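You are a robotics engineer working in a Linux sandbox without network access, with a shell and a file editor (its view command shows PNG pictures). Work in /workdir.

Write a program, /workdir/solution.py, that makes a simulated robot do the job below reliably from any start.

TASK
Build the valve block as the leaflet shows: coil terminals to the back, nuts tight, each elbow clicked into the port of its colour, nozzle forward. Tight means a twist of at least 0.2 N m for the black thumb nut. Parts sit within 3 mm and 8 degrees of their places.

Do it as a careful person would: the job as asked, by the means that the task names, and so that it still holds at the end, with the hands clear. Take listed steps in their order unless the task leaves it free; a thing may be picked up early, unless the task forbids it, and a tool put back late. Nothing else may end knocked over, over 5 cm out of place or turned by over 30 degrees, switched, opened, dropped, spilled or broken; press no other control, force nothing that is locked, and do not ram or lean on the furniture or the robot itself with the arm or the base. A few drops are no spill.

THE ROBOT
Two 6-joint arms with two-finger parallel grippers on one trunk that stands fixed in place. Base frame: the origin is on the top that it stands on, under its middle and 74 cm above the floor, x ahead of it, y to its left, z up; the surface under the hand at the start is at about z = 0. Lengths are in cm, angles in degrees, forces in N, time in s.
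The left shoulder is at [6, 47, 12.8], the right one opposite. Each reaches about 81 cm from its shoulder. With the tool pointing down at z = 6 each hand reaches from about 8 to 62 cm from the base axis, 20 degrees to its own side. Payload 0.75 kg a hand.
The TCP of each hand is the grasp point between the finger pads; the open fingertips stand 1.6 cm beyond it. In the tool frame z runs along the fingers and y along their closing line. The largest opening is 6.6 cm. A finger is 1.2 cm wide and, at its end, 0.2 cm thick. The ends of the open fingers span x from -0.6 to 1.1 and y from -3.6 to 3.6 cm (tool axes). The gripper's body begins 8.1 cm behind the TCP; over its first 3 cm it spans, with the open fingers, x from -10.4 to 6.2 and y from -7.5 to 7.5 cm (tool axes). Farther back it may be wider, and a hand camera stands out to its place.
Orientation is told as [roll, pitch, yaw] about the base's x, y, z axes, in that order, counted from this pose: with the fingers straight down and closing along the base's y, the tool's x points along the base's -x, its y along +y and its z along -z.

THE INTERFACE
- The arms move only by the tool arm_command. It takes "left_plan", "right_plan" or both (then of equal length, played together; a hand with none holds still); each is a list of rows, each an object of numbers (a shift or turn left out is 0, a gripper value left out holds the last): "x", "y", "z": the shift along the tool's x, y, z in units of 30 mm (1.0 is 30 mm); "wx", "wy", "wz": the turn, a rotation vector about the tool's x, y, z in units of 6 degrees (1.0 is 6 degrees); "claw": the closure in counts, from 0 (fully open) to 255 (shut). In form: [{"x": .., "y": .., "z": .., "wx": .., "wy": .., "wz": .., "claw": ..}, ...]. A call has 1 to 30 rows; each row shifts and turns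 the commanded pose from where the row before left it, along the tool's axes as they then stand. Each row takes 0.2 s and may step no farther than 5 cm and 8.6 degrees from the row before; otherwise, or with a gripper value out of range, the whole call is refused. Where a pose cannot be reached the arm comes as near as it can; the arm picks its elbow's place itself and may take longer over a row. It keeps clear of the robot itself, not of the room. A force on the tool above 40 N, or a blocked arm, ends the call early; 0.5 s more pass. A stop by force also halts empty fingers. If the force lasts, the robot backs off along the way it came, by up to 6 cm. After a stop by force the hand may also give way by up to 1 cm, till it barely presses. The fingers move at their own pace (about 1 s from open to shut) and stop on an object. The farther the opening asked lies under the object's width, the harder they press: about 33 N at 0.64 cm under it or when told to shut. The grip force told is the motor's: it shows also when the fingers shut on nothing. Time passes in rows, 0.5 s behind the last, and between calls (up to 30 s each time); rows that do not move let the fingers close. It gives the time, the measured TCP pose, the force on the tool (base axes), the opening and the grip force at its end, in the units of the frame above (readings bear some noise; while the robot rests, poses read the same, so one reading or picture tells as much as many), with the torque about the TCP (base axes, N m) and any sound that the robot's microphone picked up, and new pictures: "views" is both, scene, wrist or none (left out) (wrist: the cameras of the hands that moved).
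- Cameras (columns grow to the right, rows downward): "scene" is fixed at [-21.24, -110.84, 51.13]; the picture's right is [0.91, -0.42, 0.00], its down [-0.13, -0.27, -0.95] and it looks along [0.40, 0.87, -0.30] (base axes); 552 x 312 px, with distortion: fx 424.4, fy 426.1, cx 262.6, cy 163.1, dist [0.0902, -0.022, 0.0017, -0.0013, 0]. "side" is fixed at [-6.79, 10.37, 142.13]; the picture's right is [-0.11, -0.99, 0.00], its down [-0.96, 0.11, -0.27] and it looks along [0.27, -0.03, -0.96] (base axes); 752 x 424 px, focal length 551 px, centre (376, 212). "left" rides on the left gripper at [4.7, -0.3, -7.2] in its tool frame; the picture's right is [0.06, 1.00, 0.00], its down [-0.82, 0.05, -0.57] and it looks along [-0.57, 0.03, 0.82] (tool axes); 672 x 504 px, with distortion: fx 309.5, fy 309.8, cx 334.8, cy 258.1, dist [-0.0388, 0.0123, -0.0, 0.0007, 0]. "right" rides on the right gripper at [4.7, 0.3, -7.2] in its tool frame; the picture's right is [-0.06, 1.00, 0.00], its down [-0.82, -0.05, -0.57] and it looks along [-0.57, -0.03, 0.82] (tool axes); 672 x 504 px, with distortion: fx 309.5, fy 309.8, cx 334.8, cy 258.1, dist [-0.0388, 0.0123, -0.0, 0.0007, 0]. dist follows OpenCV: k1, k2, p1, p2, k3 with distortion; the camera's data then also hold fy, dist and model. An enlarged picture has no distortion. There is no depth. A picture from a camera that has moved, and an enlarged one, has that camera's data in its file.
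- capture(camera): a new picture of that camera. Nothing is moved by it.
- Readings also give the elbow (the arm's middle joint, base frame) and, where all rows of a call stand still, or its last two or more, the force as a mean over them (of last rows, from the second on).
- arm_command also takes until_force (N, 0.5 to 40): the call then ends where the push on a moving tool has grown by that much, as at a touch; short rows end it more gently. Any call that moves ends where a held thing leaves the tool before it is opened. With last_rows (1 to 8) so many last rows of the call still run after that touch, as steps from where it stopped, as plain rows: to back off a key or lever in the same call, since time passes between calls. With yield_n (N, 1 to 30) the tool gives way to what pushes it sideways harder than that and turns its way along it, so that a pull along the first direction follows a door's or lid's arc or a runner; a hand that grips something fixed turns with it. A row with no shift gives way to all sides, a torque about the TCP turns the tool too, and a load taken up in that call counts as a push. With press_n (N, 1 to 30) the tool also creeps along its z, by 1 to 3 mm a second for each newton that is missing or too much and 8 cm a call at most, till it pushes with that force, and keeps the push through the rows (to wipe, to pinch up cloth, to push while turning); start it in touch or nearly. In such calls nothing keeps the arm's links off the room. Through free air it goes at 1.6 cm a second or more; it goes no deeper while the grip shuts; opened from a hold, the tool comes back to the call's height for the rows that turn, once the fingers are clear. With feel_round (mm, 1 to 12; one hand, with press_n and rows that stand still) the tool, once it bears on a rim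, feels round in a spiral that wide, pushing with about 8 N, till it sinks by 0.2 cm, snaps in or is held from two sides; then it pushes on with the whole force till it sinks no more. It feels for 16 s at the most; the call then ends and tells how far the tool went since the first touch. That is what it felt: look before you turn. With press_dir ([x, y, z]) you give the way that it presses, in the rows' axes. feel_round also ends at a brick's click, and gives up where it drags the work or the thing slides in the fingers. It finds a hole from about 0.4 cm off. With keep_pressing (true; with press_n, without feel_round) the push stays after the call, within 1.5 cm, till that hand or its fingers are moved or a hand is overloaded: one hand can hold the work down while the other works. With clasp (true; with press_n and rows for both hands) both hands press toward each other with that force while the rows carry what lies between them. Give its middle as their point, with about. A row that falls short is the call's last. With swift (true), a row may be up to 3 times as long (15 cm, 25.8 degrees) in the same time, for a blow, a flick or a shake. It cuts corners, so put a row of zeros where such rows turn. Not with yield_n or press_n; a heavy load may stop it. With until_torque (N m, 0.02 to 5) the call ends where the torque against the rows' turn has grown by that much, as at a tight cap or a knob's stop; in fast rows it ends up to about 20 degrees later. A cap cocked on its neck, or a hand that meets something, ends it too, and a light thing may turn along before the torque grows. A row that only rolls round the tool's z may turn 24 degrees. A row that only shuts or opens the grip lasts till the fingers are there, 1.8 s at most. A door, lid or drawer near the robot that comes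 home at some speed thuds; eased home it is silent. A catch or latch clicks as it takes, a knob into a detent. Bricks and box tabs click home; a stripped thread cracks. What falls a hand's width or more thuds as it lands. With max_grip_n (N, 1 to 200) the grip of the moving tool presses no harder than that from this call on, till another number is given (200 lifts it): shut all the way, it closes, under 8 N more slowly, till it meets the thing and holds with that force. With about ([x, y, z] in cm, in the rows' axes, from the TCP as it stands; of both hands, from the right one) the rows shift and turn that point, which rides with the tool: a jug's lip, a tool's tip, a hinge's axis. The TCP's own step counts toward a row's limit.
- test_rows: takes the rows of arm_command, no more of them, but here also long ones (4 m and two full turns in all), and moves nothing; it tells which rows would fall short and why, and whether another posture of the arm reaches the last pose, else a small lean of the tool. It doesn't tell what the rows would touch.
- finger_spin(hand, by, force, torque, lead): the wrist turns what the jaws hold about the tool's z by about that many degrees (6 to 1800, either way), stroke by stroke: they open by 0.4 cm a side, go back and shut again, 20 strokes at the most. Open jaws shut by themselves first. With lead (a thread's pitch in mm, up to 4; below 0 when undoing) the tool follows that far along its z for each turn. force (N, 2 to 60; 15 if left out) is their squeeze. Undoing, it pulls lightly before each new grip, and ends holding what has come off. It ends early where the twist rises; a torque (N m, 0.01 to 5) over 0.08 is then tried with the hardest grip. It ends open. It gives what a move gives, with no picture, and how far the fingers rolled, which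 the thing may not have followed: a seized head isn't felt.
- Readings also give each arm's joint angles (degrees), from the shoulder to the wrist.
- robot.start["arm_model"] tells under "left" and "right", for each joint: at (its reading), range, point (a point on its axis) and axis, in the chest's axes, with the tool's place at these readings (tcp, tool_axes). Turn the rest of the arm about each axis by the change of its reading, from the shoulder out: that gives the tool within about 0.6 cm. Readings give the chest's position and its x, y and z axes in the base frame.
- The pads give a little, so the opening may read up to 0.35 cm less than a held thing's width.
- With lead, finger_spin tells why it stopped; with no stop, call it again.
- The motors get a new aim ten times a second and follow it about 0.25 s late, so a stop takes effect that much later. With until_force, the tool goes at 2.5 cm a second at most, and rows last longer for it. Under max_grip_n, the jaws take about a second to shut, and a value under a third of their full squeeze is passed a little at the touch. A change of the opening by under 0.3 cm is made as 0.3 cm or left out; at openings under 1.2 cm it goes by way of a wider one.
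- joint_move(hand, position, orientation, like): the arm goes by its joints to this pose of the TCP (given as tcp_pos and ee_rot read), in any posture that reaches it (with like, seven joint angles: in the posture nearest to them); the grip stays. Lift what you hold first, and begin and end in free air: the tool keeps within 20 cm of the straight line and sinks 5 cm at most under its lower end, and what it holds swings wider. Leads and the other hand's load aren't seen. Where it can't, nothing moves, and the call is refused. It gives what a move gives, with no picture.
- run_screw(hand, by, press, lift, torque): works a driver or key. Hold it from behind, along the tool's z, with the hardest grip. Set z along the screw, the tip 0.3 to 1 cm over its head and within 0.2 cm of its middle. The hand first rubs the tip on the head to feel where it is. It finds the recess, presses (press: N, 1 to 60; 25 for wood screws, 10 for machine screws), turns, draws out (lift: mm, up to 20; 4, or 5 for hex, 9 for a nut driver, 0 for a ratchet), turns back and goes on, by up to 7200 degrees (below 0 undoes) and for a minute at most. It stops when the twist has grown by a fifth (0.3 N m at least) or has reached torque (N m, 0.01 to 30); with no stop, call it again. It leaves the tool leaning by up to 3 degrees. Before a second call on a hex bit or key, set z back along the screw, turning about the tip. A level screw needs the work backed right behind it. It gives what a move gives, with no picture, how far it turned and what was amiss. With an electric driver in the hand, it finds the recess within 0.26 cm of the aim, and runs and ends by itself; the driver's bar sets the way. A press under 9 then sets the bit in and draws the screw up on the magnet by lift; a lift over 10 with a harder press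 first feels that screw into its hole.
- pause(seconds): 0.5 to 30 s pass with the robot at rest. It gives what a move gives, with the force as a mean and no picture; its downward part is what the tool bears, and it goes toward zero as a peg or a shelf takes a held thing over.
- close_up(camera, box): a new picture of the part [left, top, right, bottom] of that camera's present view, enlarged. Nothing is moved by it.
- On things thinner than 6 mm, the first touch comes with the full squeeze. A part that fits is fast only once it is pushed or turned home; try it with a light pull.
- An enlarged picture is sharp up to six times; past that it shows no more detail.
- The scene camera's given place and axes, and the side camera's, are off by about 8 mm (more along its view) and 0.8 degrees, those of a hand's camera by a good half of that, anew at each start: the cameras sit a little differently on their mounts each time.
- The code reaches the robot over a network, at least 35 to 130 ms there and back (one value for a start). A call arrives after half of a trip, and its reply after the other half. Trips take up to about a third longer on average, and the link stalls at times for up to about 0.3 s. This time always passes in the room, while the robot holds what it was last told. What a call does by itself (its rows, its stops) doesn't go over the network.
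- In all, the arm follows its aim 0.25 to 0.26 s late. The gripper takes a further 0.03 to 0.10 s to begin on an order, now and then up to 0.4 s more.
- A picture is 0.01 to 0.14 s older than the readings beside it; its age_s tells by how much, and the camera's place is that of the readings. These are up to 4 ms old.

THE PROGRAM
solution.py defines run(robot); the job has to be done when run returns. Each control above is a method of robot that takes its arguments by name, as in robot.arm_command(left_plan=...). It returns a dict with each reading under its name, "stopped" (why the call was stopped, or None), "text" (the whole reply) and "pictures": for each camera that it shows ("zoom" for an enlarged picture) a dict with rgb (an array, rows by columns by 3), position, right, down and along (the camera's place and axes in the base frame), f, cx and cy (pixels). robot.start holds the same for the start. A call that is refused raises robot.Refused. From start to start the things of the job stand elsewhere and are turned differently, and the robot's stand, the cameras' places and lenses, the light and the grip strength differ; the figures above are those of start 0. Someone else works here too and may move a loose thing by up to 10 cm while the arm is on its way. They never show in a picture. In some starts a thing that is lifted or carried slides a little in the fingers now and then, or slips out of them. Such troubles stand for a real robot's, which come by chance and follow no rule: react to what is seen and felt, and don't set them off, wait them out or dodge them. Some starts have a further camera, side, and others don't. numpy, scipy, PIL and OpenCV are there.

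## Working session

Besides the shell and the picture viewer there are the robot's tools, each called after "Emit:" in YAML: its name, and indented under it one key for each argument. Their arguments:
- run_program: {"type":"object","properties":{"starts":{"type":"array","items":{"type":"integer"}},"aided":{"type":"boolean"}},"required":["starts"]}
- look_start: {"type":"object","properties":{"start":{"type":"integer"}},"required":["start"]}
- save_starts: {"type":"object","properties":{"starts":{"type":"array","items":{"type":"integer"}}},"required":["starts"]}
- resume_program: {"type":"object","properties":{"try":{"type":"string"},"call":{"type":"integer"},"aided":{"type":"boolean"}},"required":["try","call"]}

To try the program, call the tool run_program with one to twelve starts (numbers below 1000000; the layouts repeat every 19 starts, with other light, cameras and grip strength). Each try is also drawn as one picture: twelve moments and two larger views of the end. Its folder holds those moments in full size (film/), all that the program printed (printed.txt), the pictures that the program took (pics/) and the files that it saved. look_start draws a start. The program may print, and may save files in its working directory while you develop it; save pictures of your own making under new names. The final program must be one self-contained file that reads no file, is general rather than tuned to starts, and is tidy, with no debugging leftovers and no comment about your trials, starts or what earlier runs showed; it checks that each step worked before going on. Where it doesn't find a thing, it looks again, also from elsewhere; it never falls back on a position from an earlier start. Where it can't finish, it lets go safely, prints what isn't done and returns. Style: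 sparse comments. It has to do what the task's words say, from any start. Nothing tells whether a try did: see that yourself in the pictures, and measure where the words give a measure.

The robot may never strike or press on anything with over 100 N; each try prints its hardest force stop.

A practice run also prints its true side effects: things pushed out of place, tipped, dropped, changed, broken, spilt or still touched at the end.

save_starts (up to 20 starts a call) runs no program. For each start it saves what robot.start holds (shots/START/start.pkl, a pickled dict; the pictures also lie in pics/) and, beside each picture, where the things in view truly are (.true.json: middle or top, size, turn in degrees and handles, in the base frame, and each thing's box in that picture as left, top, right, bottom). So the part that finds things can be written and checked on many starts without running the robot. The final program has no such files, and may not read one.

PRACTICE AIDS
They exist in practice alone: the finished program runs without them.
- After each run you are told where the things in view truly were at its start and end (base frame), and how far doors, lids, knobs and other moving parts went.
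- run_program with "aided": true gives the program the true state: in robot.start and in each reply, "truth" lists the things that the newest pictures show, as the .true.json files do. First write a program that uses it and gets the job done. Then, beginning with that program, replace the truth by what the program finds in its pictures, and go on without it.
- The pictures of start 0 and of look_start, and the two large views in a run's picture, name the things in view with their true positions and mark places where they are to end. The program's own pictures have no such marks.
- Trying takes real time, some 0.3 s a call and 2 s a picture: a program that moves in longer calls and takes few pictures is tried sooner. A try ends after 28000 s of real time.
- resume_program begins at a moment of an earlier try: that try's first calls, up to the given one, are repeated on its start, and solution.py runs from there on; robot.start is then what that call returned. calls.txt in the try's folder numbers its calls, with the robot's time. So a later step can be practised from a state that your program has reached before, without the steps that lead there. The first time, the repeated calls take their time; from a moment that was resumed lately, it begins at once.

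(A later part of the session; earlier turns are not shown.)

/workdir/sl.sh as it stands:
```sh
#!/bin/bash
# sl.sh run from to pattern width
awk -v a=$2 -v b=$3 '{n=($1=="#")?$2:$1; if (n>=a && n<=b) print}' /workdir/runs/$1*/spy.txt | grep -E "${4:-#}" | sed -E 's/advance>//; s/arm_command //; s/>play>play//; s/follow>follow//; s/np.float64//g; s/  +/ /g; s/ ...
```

Emit:
run_program:
  starts: [324,325,326,327,328,329,330,331,332,333,334,335]

```text
start 324: the program ran to its end; ended at 3164 s after 2008 calls; force stops 0; side effects: none; picture: runs/072_start324/film.png
truly, at the start (base frame, cm): valve plunger middle [26.5, 33.8, 1.4], turned -108.0 degrees; valve coil middle [25.3, 18.4, 1.4], turned -55.0 degrees; valve plunger middle [30.5, 39.3, 1.4], turned 126.0 degrees; valve coil middle [31.3, 15.9, 1.4], turned -78.0 degrees; valve plunger middle [15.7, 8.2, 1.4], turned 39.0 degrees; valve coil middle [23.6, 27.7, 1.4], turned 110.0 degrees; valve plunger middle [21.3, 22.9, 1.4], turned 137.0 degrees; valve coil middle [12.1, 33.2, 1.4], turned 133.0 degrees; clamp bar middle [21.4, -1.9, 0.5], turned -97.0 degrees; red hose elbow middle [50.0, -24.5, 0.8], turned -163.0 degrees; yellow hose elbow middle [28.2, -18.5, 0.8], turned 64.0 degrees; green hose elbow middle [29.3, -39.4, 0.8], turned 141.0 degrees; blue hose elbow middle [46.0, -31.2, 0.8], turned 111.0 degrees; black thumb nut middle [31.2, -26.2, 0.8], turned -132.0 degrees; black thumb nut middle [23.0, -22.1, 0.8], turned -179.0 degrees; leaflet middle [48.7, 6.9, 13.3], turned -94.0 degrees
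truly, at the end (base frame, cm): valve plunger middle [31.9, -2.0, 4.4], turned -102.0 degrees; valve coil middle [25.1, 14.3, 1.9], turned -22.0 degrees; valve plunger middle [31.9, -6.0, 4.4], turned 85.0 degrees; valve coil middle [32.2, -2.0, 4.4], turned -89.0 degrees; valve plunger middle [31.9, 6.0, 4.4], turned 122.0 degrees; valve coil middle [32.2, 2.0, 4.4], turned -91.0 degrees; valve plunger middle [31.9, 2.0, 4.4], turned 174.0 degrees; valve coil middle [32.2, 6.0, 4.4], turned -90.0 degrees; clamp bar middle [21.4, -1.9, 0.5], turned -97.0 degrees; red hose elbow middle [50.0, -24.5, 0.8], turned -163.0 degrees; yellow hose elbow middle [28.2, -18.5, 0.8], turned 64.0 degrees; green hose elbow middle [29.3, -39.4, 0.8], turned 141.0 degrees; blue hose elbow middle [46.0, -31.2, 0.8], turned 111.0 degrees; black thumb nut middle [31.2, -26.2, 0.8], turned -132.0 degrees; black thumb nut middle [23.0, -22.1, 0.8], turned -179.0 degrees; hex bolt middle [51.5, -51.7, 0.9], turned -89.0 degrees
Setback: the coil slipped out of the fingers.
Setback: the coil is not where it was.
Setback: the coil is not where it was.
Setback: the coil is not where it was.
Setback: the coil is not where it was.
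Setback: the coil is not where it was.
Setback: the coil is out of sight or out of reach.
Setback: the coil is out of sight or out of reach.
Setback: the coil is out of sight or out of reach.
Setback: the coil is out of sight or out of reach.
Setback: the coil is out of sight or out of reach.
Setback: the coil is out of sight or out of reach.
Setback: the coil is out of sight or out of reach.
Setback: the coil is out of sight or out of reach.
Setback: the coil is out of sight or out of reach.
Setback: the coil is out of sight or out of reach.
Setback: the coil is out of sight or out of reach.
Setback: the coil is out of sight or out of reach.
Setback: the coil is out of sight or out of reach.
Setback: the coil is out of sight or out of reach.
Setback: the coil is out of sight or out of reach.
Setback: the coil is out of sight or out of reach.
Setback: gave up on the coil: the coil is out of sight or out of reach.
Not done: fitting the coil (3 of 4 done), fitting the bar (0 of 1 done), fitting the nut (0 of 2 done), tightening the nut (0 of 2 done), fitting the red elbow (0 of 1 done), fitting the yellow elbow (0 of 1 done), fitting the green elbow (0 of 1 done), fitting the blue elbow (0 of 1 done). Reason: gave up on the coil: the coil is out of sight or out of reach.
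2008 calls; 24 events: 246 coil slipped out of fingers; 330 coil is not where it was; 337 coil is not where it was; 385 coil is not where it was; 487 coil is not where it was; 2006 NOT DONE gave up on coil: coil is ou

start 325: the program ran to its end; ended at 1530 s after 944 calls; force stops 0; side effects: none; picture: runs/072_start325/film.png
truly, at the start (base frame, cm): valve plunger middle [24.6, 10.4, 1.4], turned 168.0 degrees; valve coil middle [34.9, -11.0, 1.4], turned -54.0 degrees; valve plunger middle [20.2, 16.3, 1.4], turned 32.0 degrees; valve coil middle [9.2, 16.4, 1.4], turned -28.0 degrees; valve plunger middle [49.2, 13.2, 1.4], turned 25.0 degrees; valve coil middle [21.9, 5.6, 1.4], turned -63.0 degrees; valve plunger middle [13.7, 12.9, 1.4], turned -172.0 degrees; valve coil middle [18.2, 32.0, 1.4], turned -63.0 degrees; clamp bar middle [15.5, -14.6, 0.5], turned -103.0 degrees; red hose elbow middle [29.2, -55.3, 0.8], turned -174.0 degrees; yellow hose elbow middle [34.5, -20.7, 0.8], turned 69.0 degrees; green hose elbow middle [20.4, -52.2, 0.8], turned 118.0 degrees; blue hose elbow middle [41.4, -37.6, 0.8], turned 42.0 degrees; black thumb nut middle [2.1, -11.4, 0.8], turned 26.0 degrees; black thumb nut middle [21.8, -32.4, 0.8], turned 87.0 degrees; air manifold middle [26.3, -10.0, 4.6], turned -90.0 degrees
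truly, at the end (base frame, cm): valve coil middle [27.2, -12.0, 4.4], turned -90.0 degrees; valve coil middle [27.1, -4.0, 4.4], turned -90.0 degrees; valve plunger middle [26.9, -16.0, 4.4], turned 33.0 degrees; valve coil middle [27.2, -8.0, 4.4], turned -90.0 degrees; valve coil middle [27.1, -16.0, 4.4], turned -90.0 degrees; clamp bar middle [26.9, -10.0, 6.2], turned -90.0 degrees; red hose elbow middle [22.8, -4.0, 3.3], turned -90.0 degrees; yellow hose elbow middle [22.8, -8.0, 3.3], turned -91.0 degrees; green hose elbow middle [22.8, -12.0, 3.3], turned -90.0 degrees; blue hose elbow middle [22.8, -16.0, 3.3], turned -90.0 degrees; black thumb nut middle [26.9, -0.4, 7.4], turned -139.0 degrees; black thumb nut middle [26.9, -19.6, 7.5], turned 103.0 degrees; air fitting middle [43.2, 42.2, 1.2], turned -94.0 degrees; parts bin middle [50.0, 45.0, 4.3], turned -92.0 degrees; air manifold middle [26.4, -10.0, 4.6], turned -90.0 degrees; air fitting middle [49.2, 48.2, 1.2], turned -95.0 degrees
Setback: the coil is not where it was.
The valve block is built.
944 calls; 4 events: 177 gone; 321 coil is not where it was; 327 gone; 883 STUCK

start 326: the program ran to its end; ended at 1495 s after 891 calls; force stops 0; side effects: none; picture: runs/072_start326/film.png
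truly, at the start (base frame, cm): valve plunger middle [42.4, 28.8, 1.4], turned -81.0 degrees; valve coil middle [49.4, 19.6, 1.4], turned -127.0 degrees; valve plunger middle [53.3, 41.0, 1.4], turned -23.0 degrees; valve coil middle [38.6, 34.8, 1.4], turned -4.0 degrees; valve plunger middle [31.3, 29.0, 1.4], turned 172.0 degrees; valve coil middle [38.1, 27.2, 1.4], turned 130.0 degrees; valve plunger middle [17.5, 18.5, 1.4], turned -102.0 degrees; valve coil middle [27.9, 36.9, 1.4], turned -19.0 degrees; clamp bar middle [27.4, 13.6, 0.5], turned -108.0 degrees; red hose elbow middle [43.6, -34.1, 0.8], turned 86.0 degrees; yellow hose elbow middle [30.8, -19.8, 0.8], turned 28.0 degrees; green hose elbow middle [53.1, -20.9, 0.8], turned -142.0 degrees; blue hose elbow middle [39.2, -11.6, 0.8], turned -59.0 degrees; black thumb nut middle [23.6, -2.1, 0.8], turned -142.0 degrees; black thumb nut middle [38.6, -19.1, 0.8], turned -71.0 degrees; air manifold middle [41.4, 10.0, 4.6], turned -90.0 degrees
truly, at the end (base frame, cm): valve plunger middle [41.9, 8.0, 4.4], turned -75.0 degrees; valve coil middle [42.2, 12.0, 4.4], turned -90.0 degrees; valve coil middle [42.2, 16.0, 4.4], turned -90.0 degrees; valve plunger middle [42.0, 12.0, 4.4], turned -169.0 degrees; valve coil middle [42.2, 4.0, 4.4], turned -90.0 degrees; valve plunger middle [41.9, 16.0, 4.4], turned -50.0 degrees; valve coil middle [42.2, 8.0, 4.4], turned -90.0 degrees; clamp bar middle [41.9, 10.0, 6.2], turned -90.0 degrees; red hose elbow middle [37.8, 16.0, 3.3], turned -90.0 degrees; yellow hose elbow middle [37.8, 12.0, 3.3], turned -91.0 degrees; green hose elbow middle [37.8, 8.0, 3.3], turned -90.0 degrees; blue hose elbow middle [37.8, 4.0, 3.3], turned -90.0 degrees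; black thumb nut middle [41.9, 19.6, 7.4], turned 106.0 degrees; black thumb nut middle [41.9, 0.4, 7.5], turned -110.0 degrees; air manifold middle [41.4, 10.0, 4.6], turned -90.0 degrees
Setback: the coil is not where it was.
The valve block is built.
891 calls; 4 events: 340 coil is not where it was; 343 gone; 712 BINDS; 715 BINDS

start 327: the program ran to its end; ended at 1623 s after 988 calls; force stops 0; side effects: none; picture: runs/072_start327/film.png
truly, at the start (base frame, cm): valve plunger middle [34.8, 9.8, 1.4], turned 83.0 degrees; valve coil middle [26.6, 23.6, 1.4], turned 97.0 degrees; valve coil middle [19.6, 34.2, 1.4], turned -79.0 degrees; valve plunger middle [27.2, 31.8, 1.4], turned 16.0 degrees; valve coil middle [7.9, 22.6, 1.4], turned -115.0 degrees; valve plunger middle [17.7, 17.5, 1.4], turned -168.0 degrees; valve coil middle [24.6, 41.2, 1.4], turned 16.0 degrees; clamp bar middle [10.3, 4.2, 0.5], turned -99.0 degrees; red hose elbow middle [25.0, -18.5, 0.8], turned -144.0 degrees; yellow hose elbow middle [38.8, -18.5, 0.8], turned 179.0 degrees; green hose elbow middle [44.4, -33.2, 0.8], turned -85.0 degrees; blue hose elbow middle [12.0, -21.6, 0.8], turned -47.0 degrees; black thumb nut middle [4.9, -15.0, 0.8], turned -147.0 degrees; black thumb nut middle [20.5, -12.3, 0.8], turned -59.0 degrees; air manifold middle [26.4, 5.0, 4.6], turned -90.0 degrees; leaflet middle [50.1, 12.6, 13.3], turned -90.0 degrees
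truly, at the end (base frame, cm): valve plunger middle [26.9, -1.0, 4.4], turned 168.0 degrees; valve coil middle [27.1, 7.0, 4.4], turned -93.0 degrees; valve coil middle [27.2, -1.0, 4.4], turned -90.0 degrees; valve plunger middle [26.9, 3.0, 4.4], turned 34.0 degrees; valve coil middle [27.2, 11.0, 4.4], turned -91.0 degrees; valve plunger middle [26.9, 11.0, 4.4], turned -123.0 degrees; valve coil middle [27.2, 3.0, 4.4], turned -90.0 degrees; clamp bar middle [26.9, 5.1, 6.2], turned -90.0 degrees; red hose elbow middle [22.8, 11.0, 3.3], turned -90.0 degrees; yellow hose elbow middle [22.8, 7.0, 3.3], turned -90.0 degrees; green hose elbow middle [22.8, 3.0, 3.3], turned -91.0 degrees; blue hose elbow middle [22.8, -1.0, 3.3], turned -90.0 degrees; black thumb nut middle [26.9, 14.6, 7.4], turned -24.0 degrees; black thumb nut middle [26.9, -4.6, 7.5], turned -95.0 degrees; hex bolt middle [46.5, -46.7, 0.9], turned -89.0 degrees; parts bin middle [50.0, -50.0, 4.3], turned -88.0 degrees
Setback: the bar slipped out of the fingers.
The valve block is built.
988 calls; 4 events: 206 gone; 374 bar slipped out of fingers; 743 STUCK; 765 STUCK

start 328: the program ran to its end; ended at 1267 s after 824 calls; force stops 0; side effects: none; picture: runs/072_start328/film.png
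truly, at the start (base frame, cm): valve plunger middle [39.7, 38.0, 1.4], turned 118.0 degrees; valve coil middle [17.7, 13.8, 1.4], turned 175.0 degrees; valve plunger middle [33.0, 18.8, 1.4], turned 83.0 degrees; valve coil middle [22.9, 20.9, 1.4], turned -107.0 degrees; valve plunger middle [44.3, 31.7, 1.4], turned 67.0 degrees; valve coil middle [13.0, 22.7, 1.4], turned -112.0 degrees; valve plunger middle [26.6, 26.7, 1.4], turned -78.0 degrees; valve coil middle [19.7, 35.6, 1.4], turned -82.0 degrees; clamp bar middle [35.2, 5.3, 0.5], turned -86.0 degrees; red hose elbow middle [38.7, -36.3, 0.8], turned 170.0 degrees; yellow hose elbow middle [42.9, -22.6, 0.8], turned 72.0 degrees; green hose elbow middle [32.5, -12.1, 1.0], turned 90.0 degrees; blue hose elbow middle [28.5, -25.8, 0.8], turned -34.0 degrees; black thumb nut middle [9.6, -1.7, 0.8], turned 81.0 degrees; black thumb nut middle [13.2, -19.8, 0.8], turned 85.0 degrees; air manifold middle [26.4, 5.0, 4.6], turned -90.0 degrees
truly, at the end (base frame, cm): valve coil middle [27.1, 3.0, 4.4], turned -92.0 degrees; valve plunger middle [26.9, 11.0, 4.4], turned 123.0 degrees; valve coil middle [27.1, 7.0, 4.4], turned -90.0 degrees; valve coil middle [27.1, -1.0, 4.4], turned -90.0 degrees; valve plunger middle [26.9, 3.0, 4.4], turned -56.0 degrees; valve coil middle [27.1, 11.0, 4.4], turned -89.0 degrees; clamp bar middle [26.9, 5.0, 6.2], turned -90.0 degrees; red hose elbow middle [22.8, 11.0, 3.3], turned -90.0 degrees; yellow hose elbow middle [22.8, 7.0, 3.3], turned -90.0 degrees; green hose elbow middle [22.8, 3.0, 3.3], turned -90.0 degrees; blue hose elbow middle [22.8, -1.0, 3.3], turned -90.0 degrees; black thumb nut middle [26.9, 14.6, 7.4], turned -162.0 degrees; black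 thumb nut middle [26.9, -4.6, 7.5], turned 96.0 degrees; hex bolt middle [46.5, -46.7, 0.9], turned -89.0 degrees; air fitting middle [43.2, 57.2, 1.2], turned -94.0 degrees; parts bin middle [50.0, -50.0, 4.3], turned -88.0 degrees
The valve block is built.
824 calls; 2 events: 675 BINDS; 678 BINDS

start 329: the program ran to its end; ended at 1468 s after 902 calls; force stops 0; side effects: none; picture: runs/072_start329/film.png
truly, at the start (base frame, cm): valve plunger middle [17.5, 12.4, 1.4], turned -20.0 degrees; valve coil middle [14.1, 22.3, 1.4], turned 161.0 degrees; valve plunger middle [25.6, 40.1, 1.4], turned 142.0 degrees; valve coil middle [20.0, 36.4, 1.4], turned -105.0 degrees; valve plunger middle [34.4, -0.7, 1.4], turned -117.0 degrees; valve coil middle [5.7, 23.6, 1.4], turned -149.0 degrees; valve plunger middle [37.2, 18.3, 1.4], turned 13.0 degrees; valve coil middle [10.5, 33.5, 1.4], turned 5.0 degrees; clamp bar middle [10.8, 6.5, 0.5], turned 88.0 degrees; red hose elbow middle [46.7, -15.4, 0.8], turned 74.0 degrees; yellow hose elbow middle [39.0, -13.6, 0.8], turned 139.0 degrees; green hose elbow middle [28.6, -21.7, 0.8], turned -50.0 degrees; blue hose elbow middle [37.0, 7.3, 0.8], turned 55.0 degrees; black thumb nut middle [17.8, -2.3, 0.8], turned 51.0 degrees; black thumb nut middle [38.8, -27.1, 0.8], turned 104.0 degrees; air manifold middle [26.4, 10.0, 4.6], turned -90.0 degrees
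truly, at the end (base frame, cm): valve coil middle [27.2, 12.0, 4.4], turned -90.0 degrees; valve coil middle [27.2, 16.0, 4.4], turned -89.0 degrees; valve coil middle [27.2, 4.0, 4.4], turned -90.0 degrees; valve coil middle [27.2, 8.0, 4.4], turned -90.0 degrees; clamp bar middle [26.9, 10.0, 6.2], turned 90.0 degrees; red hose elbow middle [22.8, 16.0, 3.3], turned -90.0 degrees; yellow hose elbow middle [22.8, 12.0, 3.3], turned -90.0 degrees; green hose elbow middle [22.8, 8.0, 3.3], turned -89.0 degrees; blue hose elbow middle [22.8, 4.0, 3.3], turned -90.0 degrees; black thumb nut middle [26.9, 19.6, 7.4], turned -113.0 degrees; black thumb nut middle [26.9, 0.4, 7.5], turned 88.0 degrees; hex bolt middle [46.5, -41.7, 0.9], turned -89.0 degrees; parts bin middle [50.0, -45.0, 4.3], turned -88.0 degrees; air manifold middle [26.4, 10.0, 4.6], turned -90.0 degrees; hex bolt middle [51.0, -41.6, 0.9], turned -89.0 degrees; leaflet middle [50.6, 16.8, 13.3], turned -89.0 degrees
The valve block is built.
902 calls; 0 events:

start 330: the program ran to its end; ended at 1393 s after 837 calls; force stops 0; side effects: none; picture: runs/072_start330/film.png
truly, at the start (base frame, cm): valve plunger middle [43.6, 8.8, 1.4], turned -122.0 degrees; valve coil middle [42.9, -1.4, 1.4], turned -153.0 degrees; valve plunger middle [21.8, 25.5, 1.4], turned -55.0 degrees; valve coil middle [28.3, 20.1, 1.4], turned -168.0 degrees; valve plunger middle [22.5, 12.9, 1.4], turned -66.0 degrees; valve coil middle [12.6, 8.8, 1.4], turned -46.0 degrees; valve plunger middle [23.1, 7.6, 1.4], turned -22.0 degrees; valve coil middle [18.9, 34.1, 1.4], turned 19.0 degrees; clamp bar middle [19.0, -3.3, 0.5], turned -93.0 degrees; red hose elbow middle [10.9,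 -29.0, 0.8], turned -144.0 degrees; yellow hose elbow middle [28.8, -36.7, 0.8], turned 16.0 degrees; green hose elbow middle [43.8, -35.9, 0.8], turned 144.0 degrees; blue hose elbow middle [25.2, -19.0, 0.8], turned -113.0 degrees; black thumb nut middle [32.7, -17.8, 0.8], turned -169.0 degrees; black thumb nut middle [24.1, -5.4, 0.8], turned 104.0 degrees; air manifold middle [31.4, 0.0, 4.6], turned -90.0 degrees
truly, at the end (base frame, cm): valve plunger middle [31.9, -6.0, 4.4], turned 98.0 degrees; valve coil middle [32.2, -2.0, 4.4], turned -93.0 degrees; valve plunger middle [31.9, -2.0, 4.4], turned -9.0 degrees; valve coil middle [32.2, 6.0, 4.4], turned -90.0 degrees; valve plunger middle [31.9, 2.0, 4.4], turned -4.0 degrees; valve coil middle [32.2, 2.0, 4.4], turned -91.0 degrees; valve plunger middle [31.9, 6.0, 4.4], turned 34.0 degrees; valve coil middle [32.1, -6.0, 4.4], turned -90.0 degrees; clamp bar middle [31.9, -0.1, 6.2], turned -90.0 degrees; red hose elbow middle [27.8, 6.0, 3.3], turned -89.0 degrees; yellow hose elbow middle [27.8, 2.0, 3.3], turned -90.0 degrees; green hose elbow middle [27.8, -2.0, 3.3], turned -90.0 degrees; blue hose elbow middle [27.8, -6.0, 3.3], turned -90.0 degrees; black thumb nut middle [31.9, 9.6, 7.4], turned 66.0 degrees; black thumb nut middle [31.9, -9.6, 7.5], turned 142.0 degrees; air fitting middle [48.2, 52.2, 1.2], turned -94.0 degrees
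Setback: the bar is not where it was.
The valve block is built.
837 calls; 2 events: 333 bar is not where it was; 336 gone

start 331: the program ran to its end; ended at 1445 s after 941 calls; force stops 0; side effects: none; picture: runs/072_start331/film.png
truly, at the start (base frame, cm): valve plunger middle [12.4, 23.7, 1.4], turned -88.0 degrees; valve coil middle [27.0, 12.6, 1.4], turned 178.0 degrees; valve plunger middle [14.6, 13.4, 1.4], turned 50.0 degrees; valve coil middle [24.0, 20.6, 1.4], turned -109.0 degrees; valve plunger middle [17.9, 24.8, 1.4], turned 51.0 degrees; valve coil middle [8.3, 15.5, 1.4], turned 151.0 degrees; valve plunger middle [35.9, 0.4, 1.4], turned 41.0 degrees; valve coil middle [19.8, 30.2, 1.4], turned 6.0 degrees; clamp bar middle [11.9, -0.7, 0.5], turned -102.0 degrees; red hose elbow middle [28.3, -23.6, 0.8], turned 141.0 degrees; yellow hose elbow middle [39.7, -34.5, 0.8], turned -81.0 degrees; green hose elbow middle [19.0, -4.9, 0.8], turned -54.0 degrees; blue hose elbow middle [34.1, -18.0, 0.8], turned -160.0 degrees; black thumb nut middle [23.4, -36.3, 0.8], turned -58.0 degrees; black thumb nut middle [-2.0, -28.5, 0.8], turned -147.0 degrees; air manifold middle [26.3, -5.0, 4.6], turned -90.0 degrees
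truly, at the end (base frame, cm): valve plunger middle [26.9, -11.1, 4.4], turned -12.0 degrees; valve coil middle [27.2, -11.1, 4.4], turned -91.0 degrees; valve plunger middle [26.9, -3.0, 4.4], turned 89.0 degrees; valve coil middle [27.1, 1.0, 4.4], turned -90.0 degrees; valve plunger middle [26.9, -7.0, 4.4], turned 78.0 degrees; valve coil middle [27.2, -7.0, 4.4], turned -90.0 degrees; valve plunger middle [26.9, 1.0, 4.4], turned 168.0 degrees; valve coil middle [27.2, -3.1, 4.4], turned -90.0 degrees; clamp bar middle [26.9, -5.1, 6.2], turned -90.0 degrees; red hose elbow middle [22.8, 1.0, 3.3], turned -90.0 degrees; yellow hose elbow middle [22.8, -3.0, 3.3], turned -90.0 degrees; green hose elbow middle [22.8, -7.0, 3.3], turned -90.0 degrees; blue hose elbow middle [22.8, -11.0, 3.3], turned -90.0 degrees; black thumb nut middle [26.9, -14.6, 7.5], turned -50.0 degrees; black thumb nut middle [26.9, 4.6, 7.4], turned 18.0 degrees; air fitting middle [43.2, 47.2, 1.2], turned -94.0 degrees
Setback: the coil is not where it was.
The valve block is built.
941 calls; 2 events: 278 coil is not where it was; 318 gone

start 332: the program ran to its end; ended at 1444 s after 905 calls; force stops 0; side effects: none; picture: runs/072_start332/film.png
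truly, at the start (base frame, cm): valve plunger middle [2.3, 20.7, 1.4], turned 7.0 degrees; valve coil middle [26.8, 10.9, 1.4], turned -29.0 degrees; valve plunger middle [9.1, 16.0, 1.4], turned 90.0 degrees; valve coil middle [36.4, 25.6, 1.4], turned 123.0 degrees; valve plunger middle [17.0, -7.6, 1.4], turned 126.0 degrees; valve coil middle [14.6, 17.4, 1.4], turned 71.0 degrees; valve plunger middle [6.1, -4.8, 1.4], turned 133.0 degrees; valve coil middle [23.4, 20.0, 1.4], turned 61.0 degrees; clamp bar middle [12.8, 0.6, 0.5], turned -88.0 degrees; red hose elbow middle [22.2, -47.1, 0.8], turned -86.0 degrees; yellow hose elbow middle [36.6, -16.1, 0.8], turned -39.0 degrees; green hose elbow middle [21.3, -22.1, 0.8], turned -21.0 degrees; blue hose elbow middle [48.5, -38.3, 0.8], turned 162.0 degrees; black thumb nut middle [20.8, -39.5, 0.8], turned 97.0 degrees; black thumb nut middle [6.5, -11.5, 0.8], turned -88.0 degrees; air manifold middle [26.3, -5.0, 4.6], turned -90.0 degrees
truly, at the end (base frame, cm): valve coil middle [27.1, -3.0, 4.4], turned -90.0 degrees; valve coil middle [27.1, -11.0, 4.4], turned -91.0 degrees; valve coil middle [27.1, 1.0, 4.4], turned -90.0 degrees; valve coil middle [27.1, -7.0, 4.4], turned -90.0 degrees; clamp bar middle [26.9, -5.0, 6.2], turned -90.0 degrees; red hose elbow middle [22.8, 1.0, 3.3], turned -90.0 degrees; yellow hose elbow middle [22.8, -3.0, 3.3], turned -91.0 degrees; green hose elbow middle [22.8, -7.0, 3.3], turned -90.0 degrees; blue hose elbow middle [22.8, -11.0, 3.3], turned -90.0 degrees; black thumb nut middle [26.9, 4.6, 7.4], turned -158.0 degrees; black thumb nut middle [26.9, -14.6, 7.5], turned -41.0 degrees; air fitting middle [43.2, 47.2, 1.2], turned -94.0 degrees; parts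 bin middle [50.0, 50.0, 4.3], turned -92.0 degrees; air fitting middle [49.2, 53.2, 1.2], turned -95.0 degrees; air manifold middle [26.4, -5.0, 4.6], turned -90.0 degrees; air fitting middle [54.9, 46.6, 1.2], turned -91.0 degrees
The valve block is built.
905 calls; 0 events:

start 333: the program ran to its end; ended at 1377 s after 876 calls; force stops 0; side effects: none; picture: runs/072_start333/film.png
truly, at the start (base frame, cm): valve plunger middle [32.3, 33.2, 1.4], turned 101.0 degrees; valve coil middle [31.7, 15.4, 1.4], turned -104.0 degrees; valve coil middle [26.5, 21.1, 1.4], turned -59.0 degrees; valve plunger middle [40.9, -4.7, 1.4], turned 154.0 degrees; valve coil middle [16.0, 14.4, 1.4], turned -80.0 degrees; valve plunger middle [26.1, 35.9, 1.4], turned -141.0 degrees; valve coil middle [5.5, 25.4, 1.4], turned -103.0 degrees; clamp bar middle [15.5, -0.4, 0.5], turned -68.0 degrees; red hose elbow middle [45.2, -19.7, 0.8], turned -100.0 degrees; yellow hose elbow middle [13.1, -15.9, 0.8], turned 1.0 degrees; green hose elbow middle [29.5, -27.0, 0.8], turned -73.0 degrees; blue hose elbow middle [47.0, -37.4, 0.8], turned -89.0 degrees; black thumb nut middle [29.8, -16.5, 0.8], turned -163.0 degrees; black thumb nut middle [14.2, -30.9, 0.8], turned 45.0 degrees; air manifold middle [31.4, 0.0, 4.6], turned -90.0 degrees; leaflet middle [54.1, 6.9, 13.3], turned -88.0 degrees
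truly, at the end (base frame, cm): valve plunger middle [31.9, -2.0, 4.4], turned 147.0 degrees; valve coil middle [32.1, 6.0, 4.4], turned -90.0 degrees; valve coil middle [32.1, -2.0, 4.4], turned -90.0 degrees; valve coil middle [32.1, -6.0, 4.4], turned -90.0 degrees; valve coil middle [32.1, 2.0, 4.4], turned -90.0 degrees; clamp bar middle [31.8, 0.1, 6.2], turned -90.0 degrees; red hose elbow middle [27.8, 6.0, 3.3], turned -90.0 degrees; yellow hose elbow middle [27.8, 2.0, 3.3], turned -90.0 degrees; green hose elbow middle [27.8, -2.0, 3.3], turned -90.0 degrees; blue hose elbow middle [27.8, -6.0, 3.3], turned -90.0 degrees; black thumb nut middle [31.9, -9.6, 7.5], turned 129.0 degrees; black thumb nut middle [31.9, 9.6, 7.4], turned 106.0 degrees; air fitting middle [48.2, 52.2, 1.2], turned -94.0 degrees; hex bolt middle [51.5, -51.7, 0.9], turned -89.0 degrees; parts bin middle [55.0, 55.0, 4.3], turned -92.0 degrees; hex bolt middle [56.0, -51.6, 0.9], turned -89.0 degrees
Setback: the coil is not where it was.
The valve block is built.
876 calls; 2 events: 238 coil is not where it was; 316 gone

start 334: the program ran to its end; ended at 1639 s after 950 calls; force stops 0; side effects: none; picture: runs/072_start334/film.png
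truly, at the start (base frame, cm): valve plunger middle [46.6, 35.0, 1.4], turned 166.0 degrees; valve coil middle [32.8, 16.5, 1.4], turned -161.0 degrees; valve plunger middle [23.9, 20.2, 1.4], turned -64.0 degrees; valve coil middle [32.2, 22.2, 1.4], turned -75.0 degrees; valve plunger middle [11.1, 15.8, 1.4], turned -144.0 degrees; valve coil middle [18.7, 17.0, 1.4], turned -76.0 degrees; valve plunger middle [17.4, 11.7, 1.4], turned 18.0 degrees; valve coil middle [22.9, 28.5, 1.4], turned -31.0 degrees; clamp bar middle [18.1, -6.4, 0.5], turned -86.0 degrees; red hose elbow middle [27.1, -29.5, 0.8], turned 86.0 degrees; yellow hose elbow middle [35.9, -47.6, 0.8], turned 169.0 degrees; green hose elbow middle [48.3, -38.1, 0.8], turned 111.0 degrees; blue hose elbow middle [31.5, -17.6, 0.8], turned 78.0 degrees; black thumb nut middle [47.3, -27.0, 0.8], turned -124.0 degrees; black thumb nut middle [20.2, -42.9, 0.8], turned -84.0 degrees; air manifold middle [31.4, 0.0, 4.6], turned -90.0 degrees
truly, at the end (base frame, cm): valve coil middle [32.1, -6.0, 4.4], turned -90.0 degrees; valve plunger middle [31.9, -2.0, 4.4], turned -85.0 degrees; valve coil middle [32.2, 6.0, 4.4], turned -90.0 degrees; valve plunger middle [31.9, 6.0, 4.4], turned -99.0 degrees; valve coil middle [32.1, 2.0, 4.4], turned -89.0 degrees; valve plunger middle [31.9, 2.0, 4.4], turned 56.0 degrees; valve coil middle [32.1, -2.0, 4.4], turned -91.0 degrees; clamp bar middle [31.8, 0.0, 6.2], turned -90.0 degrees; red hose elbow middle [27.8, 6.0, 3.3], turned -90.0 degrees; yellow hose elbow middle [27.8, 2.0, 3.3], turned -90.0 degrees; green hose elbow middle [27.8, -2.0, 3.3], turned -90.0 degrees; blue hose elbow middle [27.8, -6.0, 3.3], turned -90.0 degrees; black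 thumb nut middle [31.9, -9.6, 7.5], turned -136.0 degrees; black thumb nut middle [31.9, 9.6, 7.4], turned 20.0 degrees; air fitting middle [48.2, 52.2, 1.2], turned -94.0 degrees; hex bolt middle [51.5, -51.7, 0.9], turned -89.0 degrees
Setback: the plunger does not go in.
The valve block is built.
950 calls; 6 events: 124 STUCK; 149 STUCK; 174 STUCK; 199 STUCK; 204 plunger does not go in; 330 STUCK

start 335: the program ran to its end; ended at 1533 s after 928 calls; force stops 0; side effects: none; picture: runs/072_start335/film.png
truly, at the start (base frame, cm): valve plunger middle [29.1, 14.9, 1.4], turned -174.0 degrees; valve coil middle [35.5, 22.7, 1.4], turned -91.0 degrees; valve plunger middle [42.1, 38.4, 1.4], turned -35.0 degrees; valve coil middle [36.4, 28.0, 1.4], turned -83.0 degrees; valve plunger middle [26.1, -1.2, 1.4], turned -63.0 degrees; valve coil middle [19.9, 18.1, 1.4], turned -13.0 degrees; valve plunger middle [19.8, 22.3, 1.4], turned -57.0 degrees; valve coil middle [29.4, 31.1, 1.4], turned -64.0 degrees; clamp bar middle [49.7, 5.1, 0.5], turned 88.0 degrees; red hose elbow middle [60.9, -20.1, 0.8], turned 148.0 degrees; yellow hose elbow middle [53.2, -18.0, 0.8], turned -28.0 degrees; green hose elbow middle [54.7, -31.6, 0.8], turned -46.0 degrees; blue hose elbow middle [60.9, -30.6, 0.8], turned 100.0 degrees; black thumb nut middle [28.6, -15.9, 0.8], turned 71.0 degrees; black thumb nut middle [35.1, -20.3, 0.8], turned -163.0 degrees; air manifold middle [41.4, 0.0, 4.6], turned -90.0 degrees
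truly, at the end (base frame, cm): valve coil middle [42.2, -6.0, 4.4], turned -90.0 degrees; valve plunger middle [41.9, 2.0, 4.4], turned -32.0 degrees; valve coil middle [42.2, 6.0, 4.4], turned -90.0 degrees; valve coil middle [42.2, 2.0, 4.4], turned -90.0 degrees; valve coil middle [42.2, -2.0, 4.4], turned -89.0 degrees; clamp bar middle [41.9, 0.0, 6.2], turned 90.0 degrees; red hose elbow middle [37.8, 6.0, 3.3], turned -90.0 degrees; yellow hose elbow middle [37.8, 2.0, 3.3], turned -90.0 degrees; green hose elbow middle [37.8, -2.0, 3.3], turned -90.0 degrees; blue hose elbow middle [37.8, -6.0, 3.3], turned -90.0 degrees; black thumb nut middle [41.9, -9.6, 7.5], turned 49.0 degrees; black thumb nut middle [41.9, 9.6, 7.4], turned -11.0 degrees
The valve block is built.
928 calls; 1 events: 178 gone
```

```bash
cd /workdir; ls runs | tail -30; ./sl.sh 072_start324 240 500 '#' 200 | head -120
```

```text
070_start306
070_start307
070_start308
070_start309
070_start310
070_start311
071_start312
071_start313
071_start314
071_start315
071_start316
071_start317
071_start318
071_start319
071_start320
071_start321
071_start322
071_start323
072_start324
072_start325
072_start326
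072_start327
072_start328
072_start329
072_start330
072_start331
072_start332
072_start333
072_start334
072_start335
 # 242 gripped [-0.05 0.01 0.15 0.24 -0.02 -0.05] 2.74 2.8 [-2. 0.8 3.6]
 # 244 in hand 0.58 [ 0. 0. -0.04 -0.28 -1.54 0.14 -0. ]
 # 246 TROUBLE the coil slipped out of the fingers
 # 254 === checkpoint coil
 # 258 inspect coil [23.54 27.69 1.4 ] 0.69/0.83/0.9 0.63/0.80/0.2 0.62/0.78/0.2 0.62/0.77/0.2 0.53/0.19/0.6 0.50/0.23/0.4 0.50/0.18/0.2 0.49/0.10/0.2 [ 0.1 -0.02 -0. 0.03 0.04 4.67 0. ]
 # 261 pick left cost 1.8 tilt 10.03 width 2.8 4.6 True True
 # 262 hover 0.62 [-0.01 -0.06 0. -0.11 0.58 0. -0. ]
 # 267 gripped [-0.13 -0.12 0.15 -0.06 -0.1 0.1 ] 2.74 2.8 [-2.3 1. 0. ]
 # 269 in hand 0.7 [-0.17 0. -0.02 0.01 -1.33 -0.49 0. ]
 # 272 put final [32. 1.94 3.4 ] 2.3 0.0
 # 273 in hand 0.59 [-0.03 0. 0.01 -0.03 1.73 -0.11 0. ]
 # 274 target 0.89 458 [ 0. 0.01 -0.01 -0.07 0.28 -0.04 0. ]
 # 283 INSERTED 0: 0.5 -1.1 0.05 2.5 F1; 0: 0.2 -1.6 0.03 1.3 F1; 0: 0.2 0.4 -0.02 -3.5 F2; 0: -0.2 0.6 -0.04 -4.4 F2; 0: -0.1 -0.5 -0.14 -9.2 F3; 0: 0.1 -0.7 -0.36 -16.6 F2; 0: 0.3 -0.1 -0.04 -24.2 F
 # 286 released 3.14 [-0.5 -0.9 -3.2]
 # 287 target 0.8 388 [ 0.02 0.05 0.01 -0.07 0.17 0.01 -0. ]
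 # 287 left coil 0.52 [-0.04 -0.62] [-0.01 0.02 -0.04 -0.17 0.3 -0.62 -0. ] [0.52 0.16]
 # 287 === checkpoint coil
 # 291 inspect coil [12.06 33.17 1.4 ] 0.72/0.84/0.7 0.67/0.79/0.1 0.66/0.73/0.2 0.66/0.77/0.2 0.56/0.21/0.5 0.54/0.13/0.2 0.53/0.20/0.1 0.53/0.18/0.3 0.39/0.24/0.2 [ 0.08 0.03 0.01 -0.26 -0.32 -1.8 -
 # 293 pick left cost 7.46 tilt 19.59 width 3.3 5.1 True True
 # 294 hover 0.94 [ 0. -0.02 0.01 0.03 0.02 0.09 -0.01]
 # 298 gripped [-0.14 -0.04 -0.07 -0.07 -0.6 0.05] 3.22 3.3 [ 0.5 -2.5 0.2]
 # 300 in hand 0.88 [-0.08 -0. 0. -0.1 -0.24 -0.34 0. ]
 # 303 put final [32. 5.94 3.4 ] 2.3 0.0
 # 304 in hand 0.87 [-0.01 0. 0. -0.2 0.37 -0.15 0. ]
 # 305 target 0.9 167 [-0.03 0. -0.04 0.08 0.19 -0.01 0. ]
 # 319 INSERTED 0: 2.6 -1.6 0.13 4.0 F-0; 0: 1.4 -2.3 0.57 1.7 F2; 0: 0.9 -1.9 0.04 0.5 F2; 0: 0.9 -1.7 0.08 0.6 F8; 1: 1.0 -1.4 0.07 0.5 F9; 2: -0.4 1.3 -0.15 -5.0 F4; 2: 0.0 -0.4 -0.05 -11.0 F4; 2: 
 # 322 released 4.73 [ 1. -1.4 -2.8]
 # 323 target 0.84 188 [-0.04 -0.01 -0.01 0.19 0.26 -0.04 0. ]
 # 323 left coil 0.82 [ 0.21 -0.04] [ 0.02 0.01 -0.59 -0.15 0.08 -0.04 0.02] [0.81 0.82]
 # 323 === checkpoint coil
 # 327 inspect coil [25.01 14.32 1.4 ] 0.75/0.30/0.4 0.73/0.27/0.2 0.73/0.24/0.2 0.73/0.26/0.2 0.70/0.35/0.1 0.69/0.27/0.1 0.69/0.32/0.5 0.68/0.11/0.1 0.68/0.09/0.2 [-0.2 0.03 -0.25 0.12 -0.14 8.02 0.
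 # 329 pick left cost 2.89 tilt 20.07 width 2.8 4.6 True True
 # 330 hover 0.23 [ 0.53 -0.26 -0.01 -0.15 -0.19 -1.95 0.01]
 # 330 TROUBLE the coil is not where it was
 # 330 === checkpoint coil
 # 334 inspect coil [25.01 14.32 1.4 ] 0.78/0.31/0.4 0.75/0.25/0.1 0.74/0.26/0.2 0.74/0.11/0.1 0.72/0.27/0.2 0.71/0.47/0.4 0.71/0.39/0.1 0.71/0.33/0.2 0.68/0.10/0.4 [-0.33 0.13 0.05 -0.75 -0.66 9.4 -0
 # 336 pick left cost 38.3 tilt 16.54 width 3.3 4.3 True False
 # 337 hover 0.16 [ 0.25 -0.23 0.07 -0.16 -0.15 -3.43 -0.01]
 # 337 TROUBLE the coil is not where it was
 # 337 === checkpoint coil
 # 382 inspect coil [25.15 14.19 1.4 ] 0.76/0.33/0.3 0.74/0.37/0.1 0.73/0.35/0.2 0.73/0.31/0.2 0.71/0.44/0.5 0.70/0.41/0.1 0.69/0.35/0.2 0.69/0.33/0.2 0.67/0.08/0.3 [-0.48 0.11 0.06 -0.34 0.52 9.24 -0
 # 384 pick left cost 38.58 tilt 15.67 width 3.3 4.3 True False
 # 385 hover 0.16 [ 0.16 -0.32 -0.02 -0.01 -0.03 -1.66 0.01]
 # 385 TROUBLE the coil is not where it was
 # 385 === checkpoint coil
 # 439 inspect coil [25.21 14.32 1.4 ] 0.74/0.22/0.3 0.73/0.24/0.2 0.72/0.16/0.2 0.72/0.21/0.2 0.68/0.13/0.1 0.68/0.39/0.1 0.68/0.35/0.3 0.67/0.09/0.1 0.67/0.12/0.2 [-0.08 0.02 0.04 0.37 -0.22 8.66 -0
 # 483 inspect coil [25.15 14.32 1.4 ] 0.78/0.14/0.4 0.76/0.22/0.1 0.75/0.13/0.1 0.75/0.35/0.2 0.72/0.41/0.6 0.72/0.40/0.1 0.71/0.35/0.2 0.71/0.37/0.2 0.68/0.08/0.3 [-0.36 -0.04 0.04 -0.34 0.38 9.31 -
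 # 486 pick left cost 39.04 tilt 15.72 width 3.3 4.3 True False
 # 487 hover 0.25 [ 0.07 0.03 0.03 0.14 -0.44 -0.77 -0.01]
 # 487 TROUBLE the coil is not where it was
 # 487 === checkpoint coil
```

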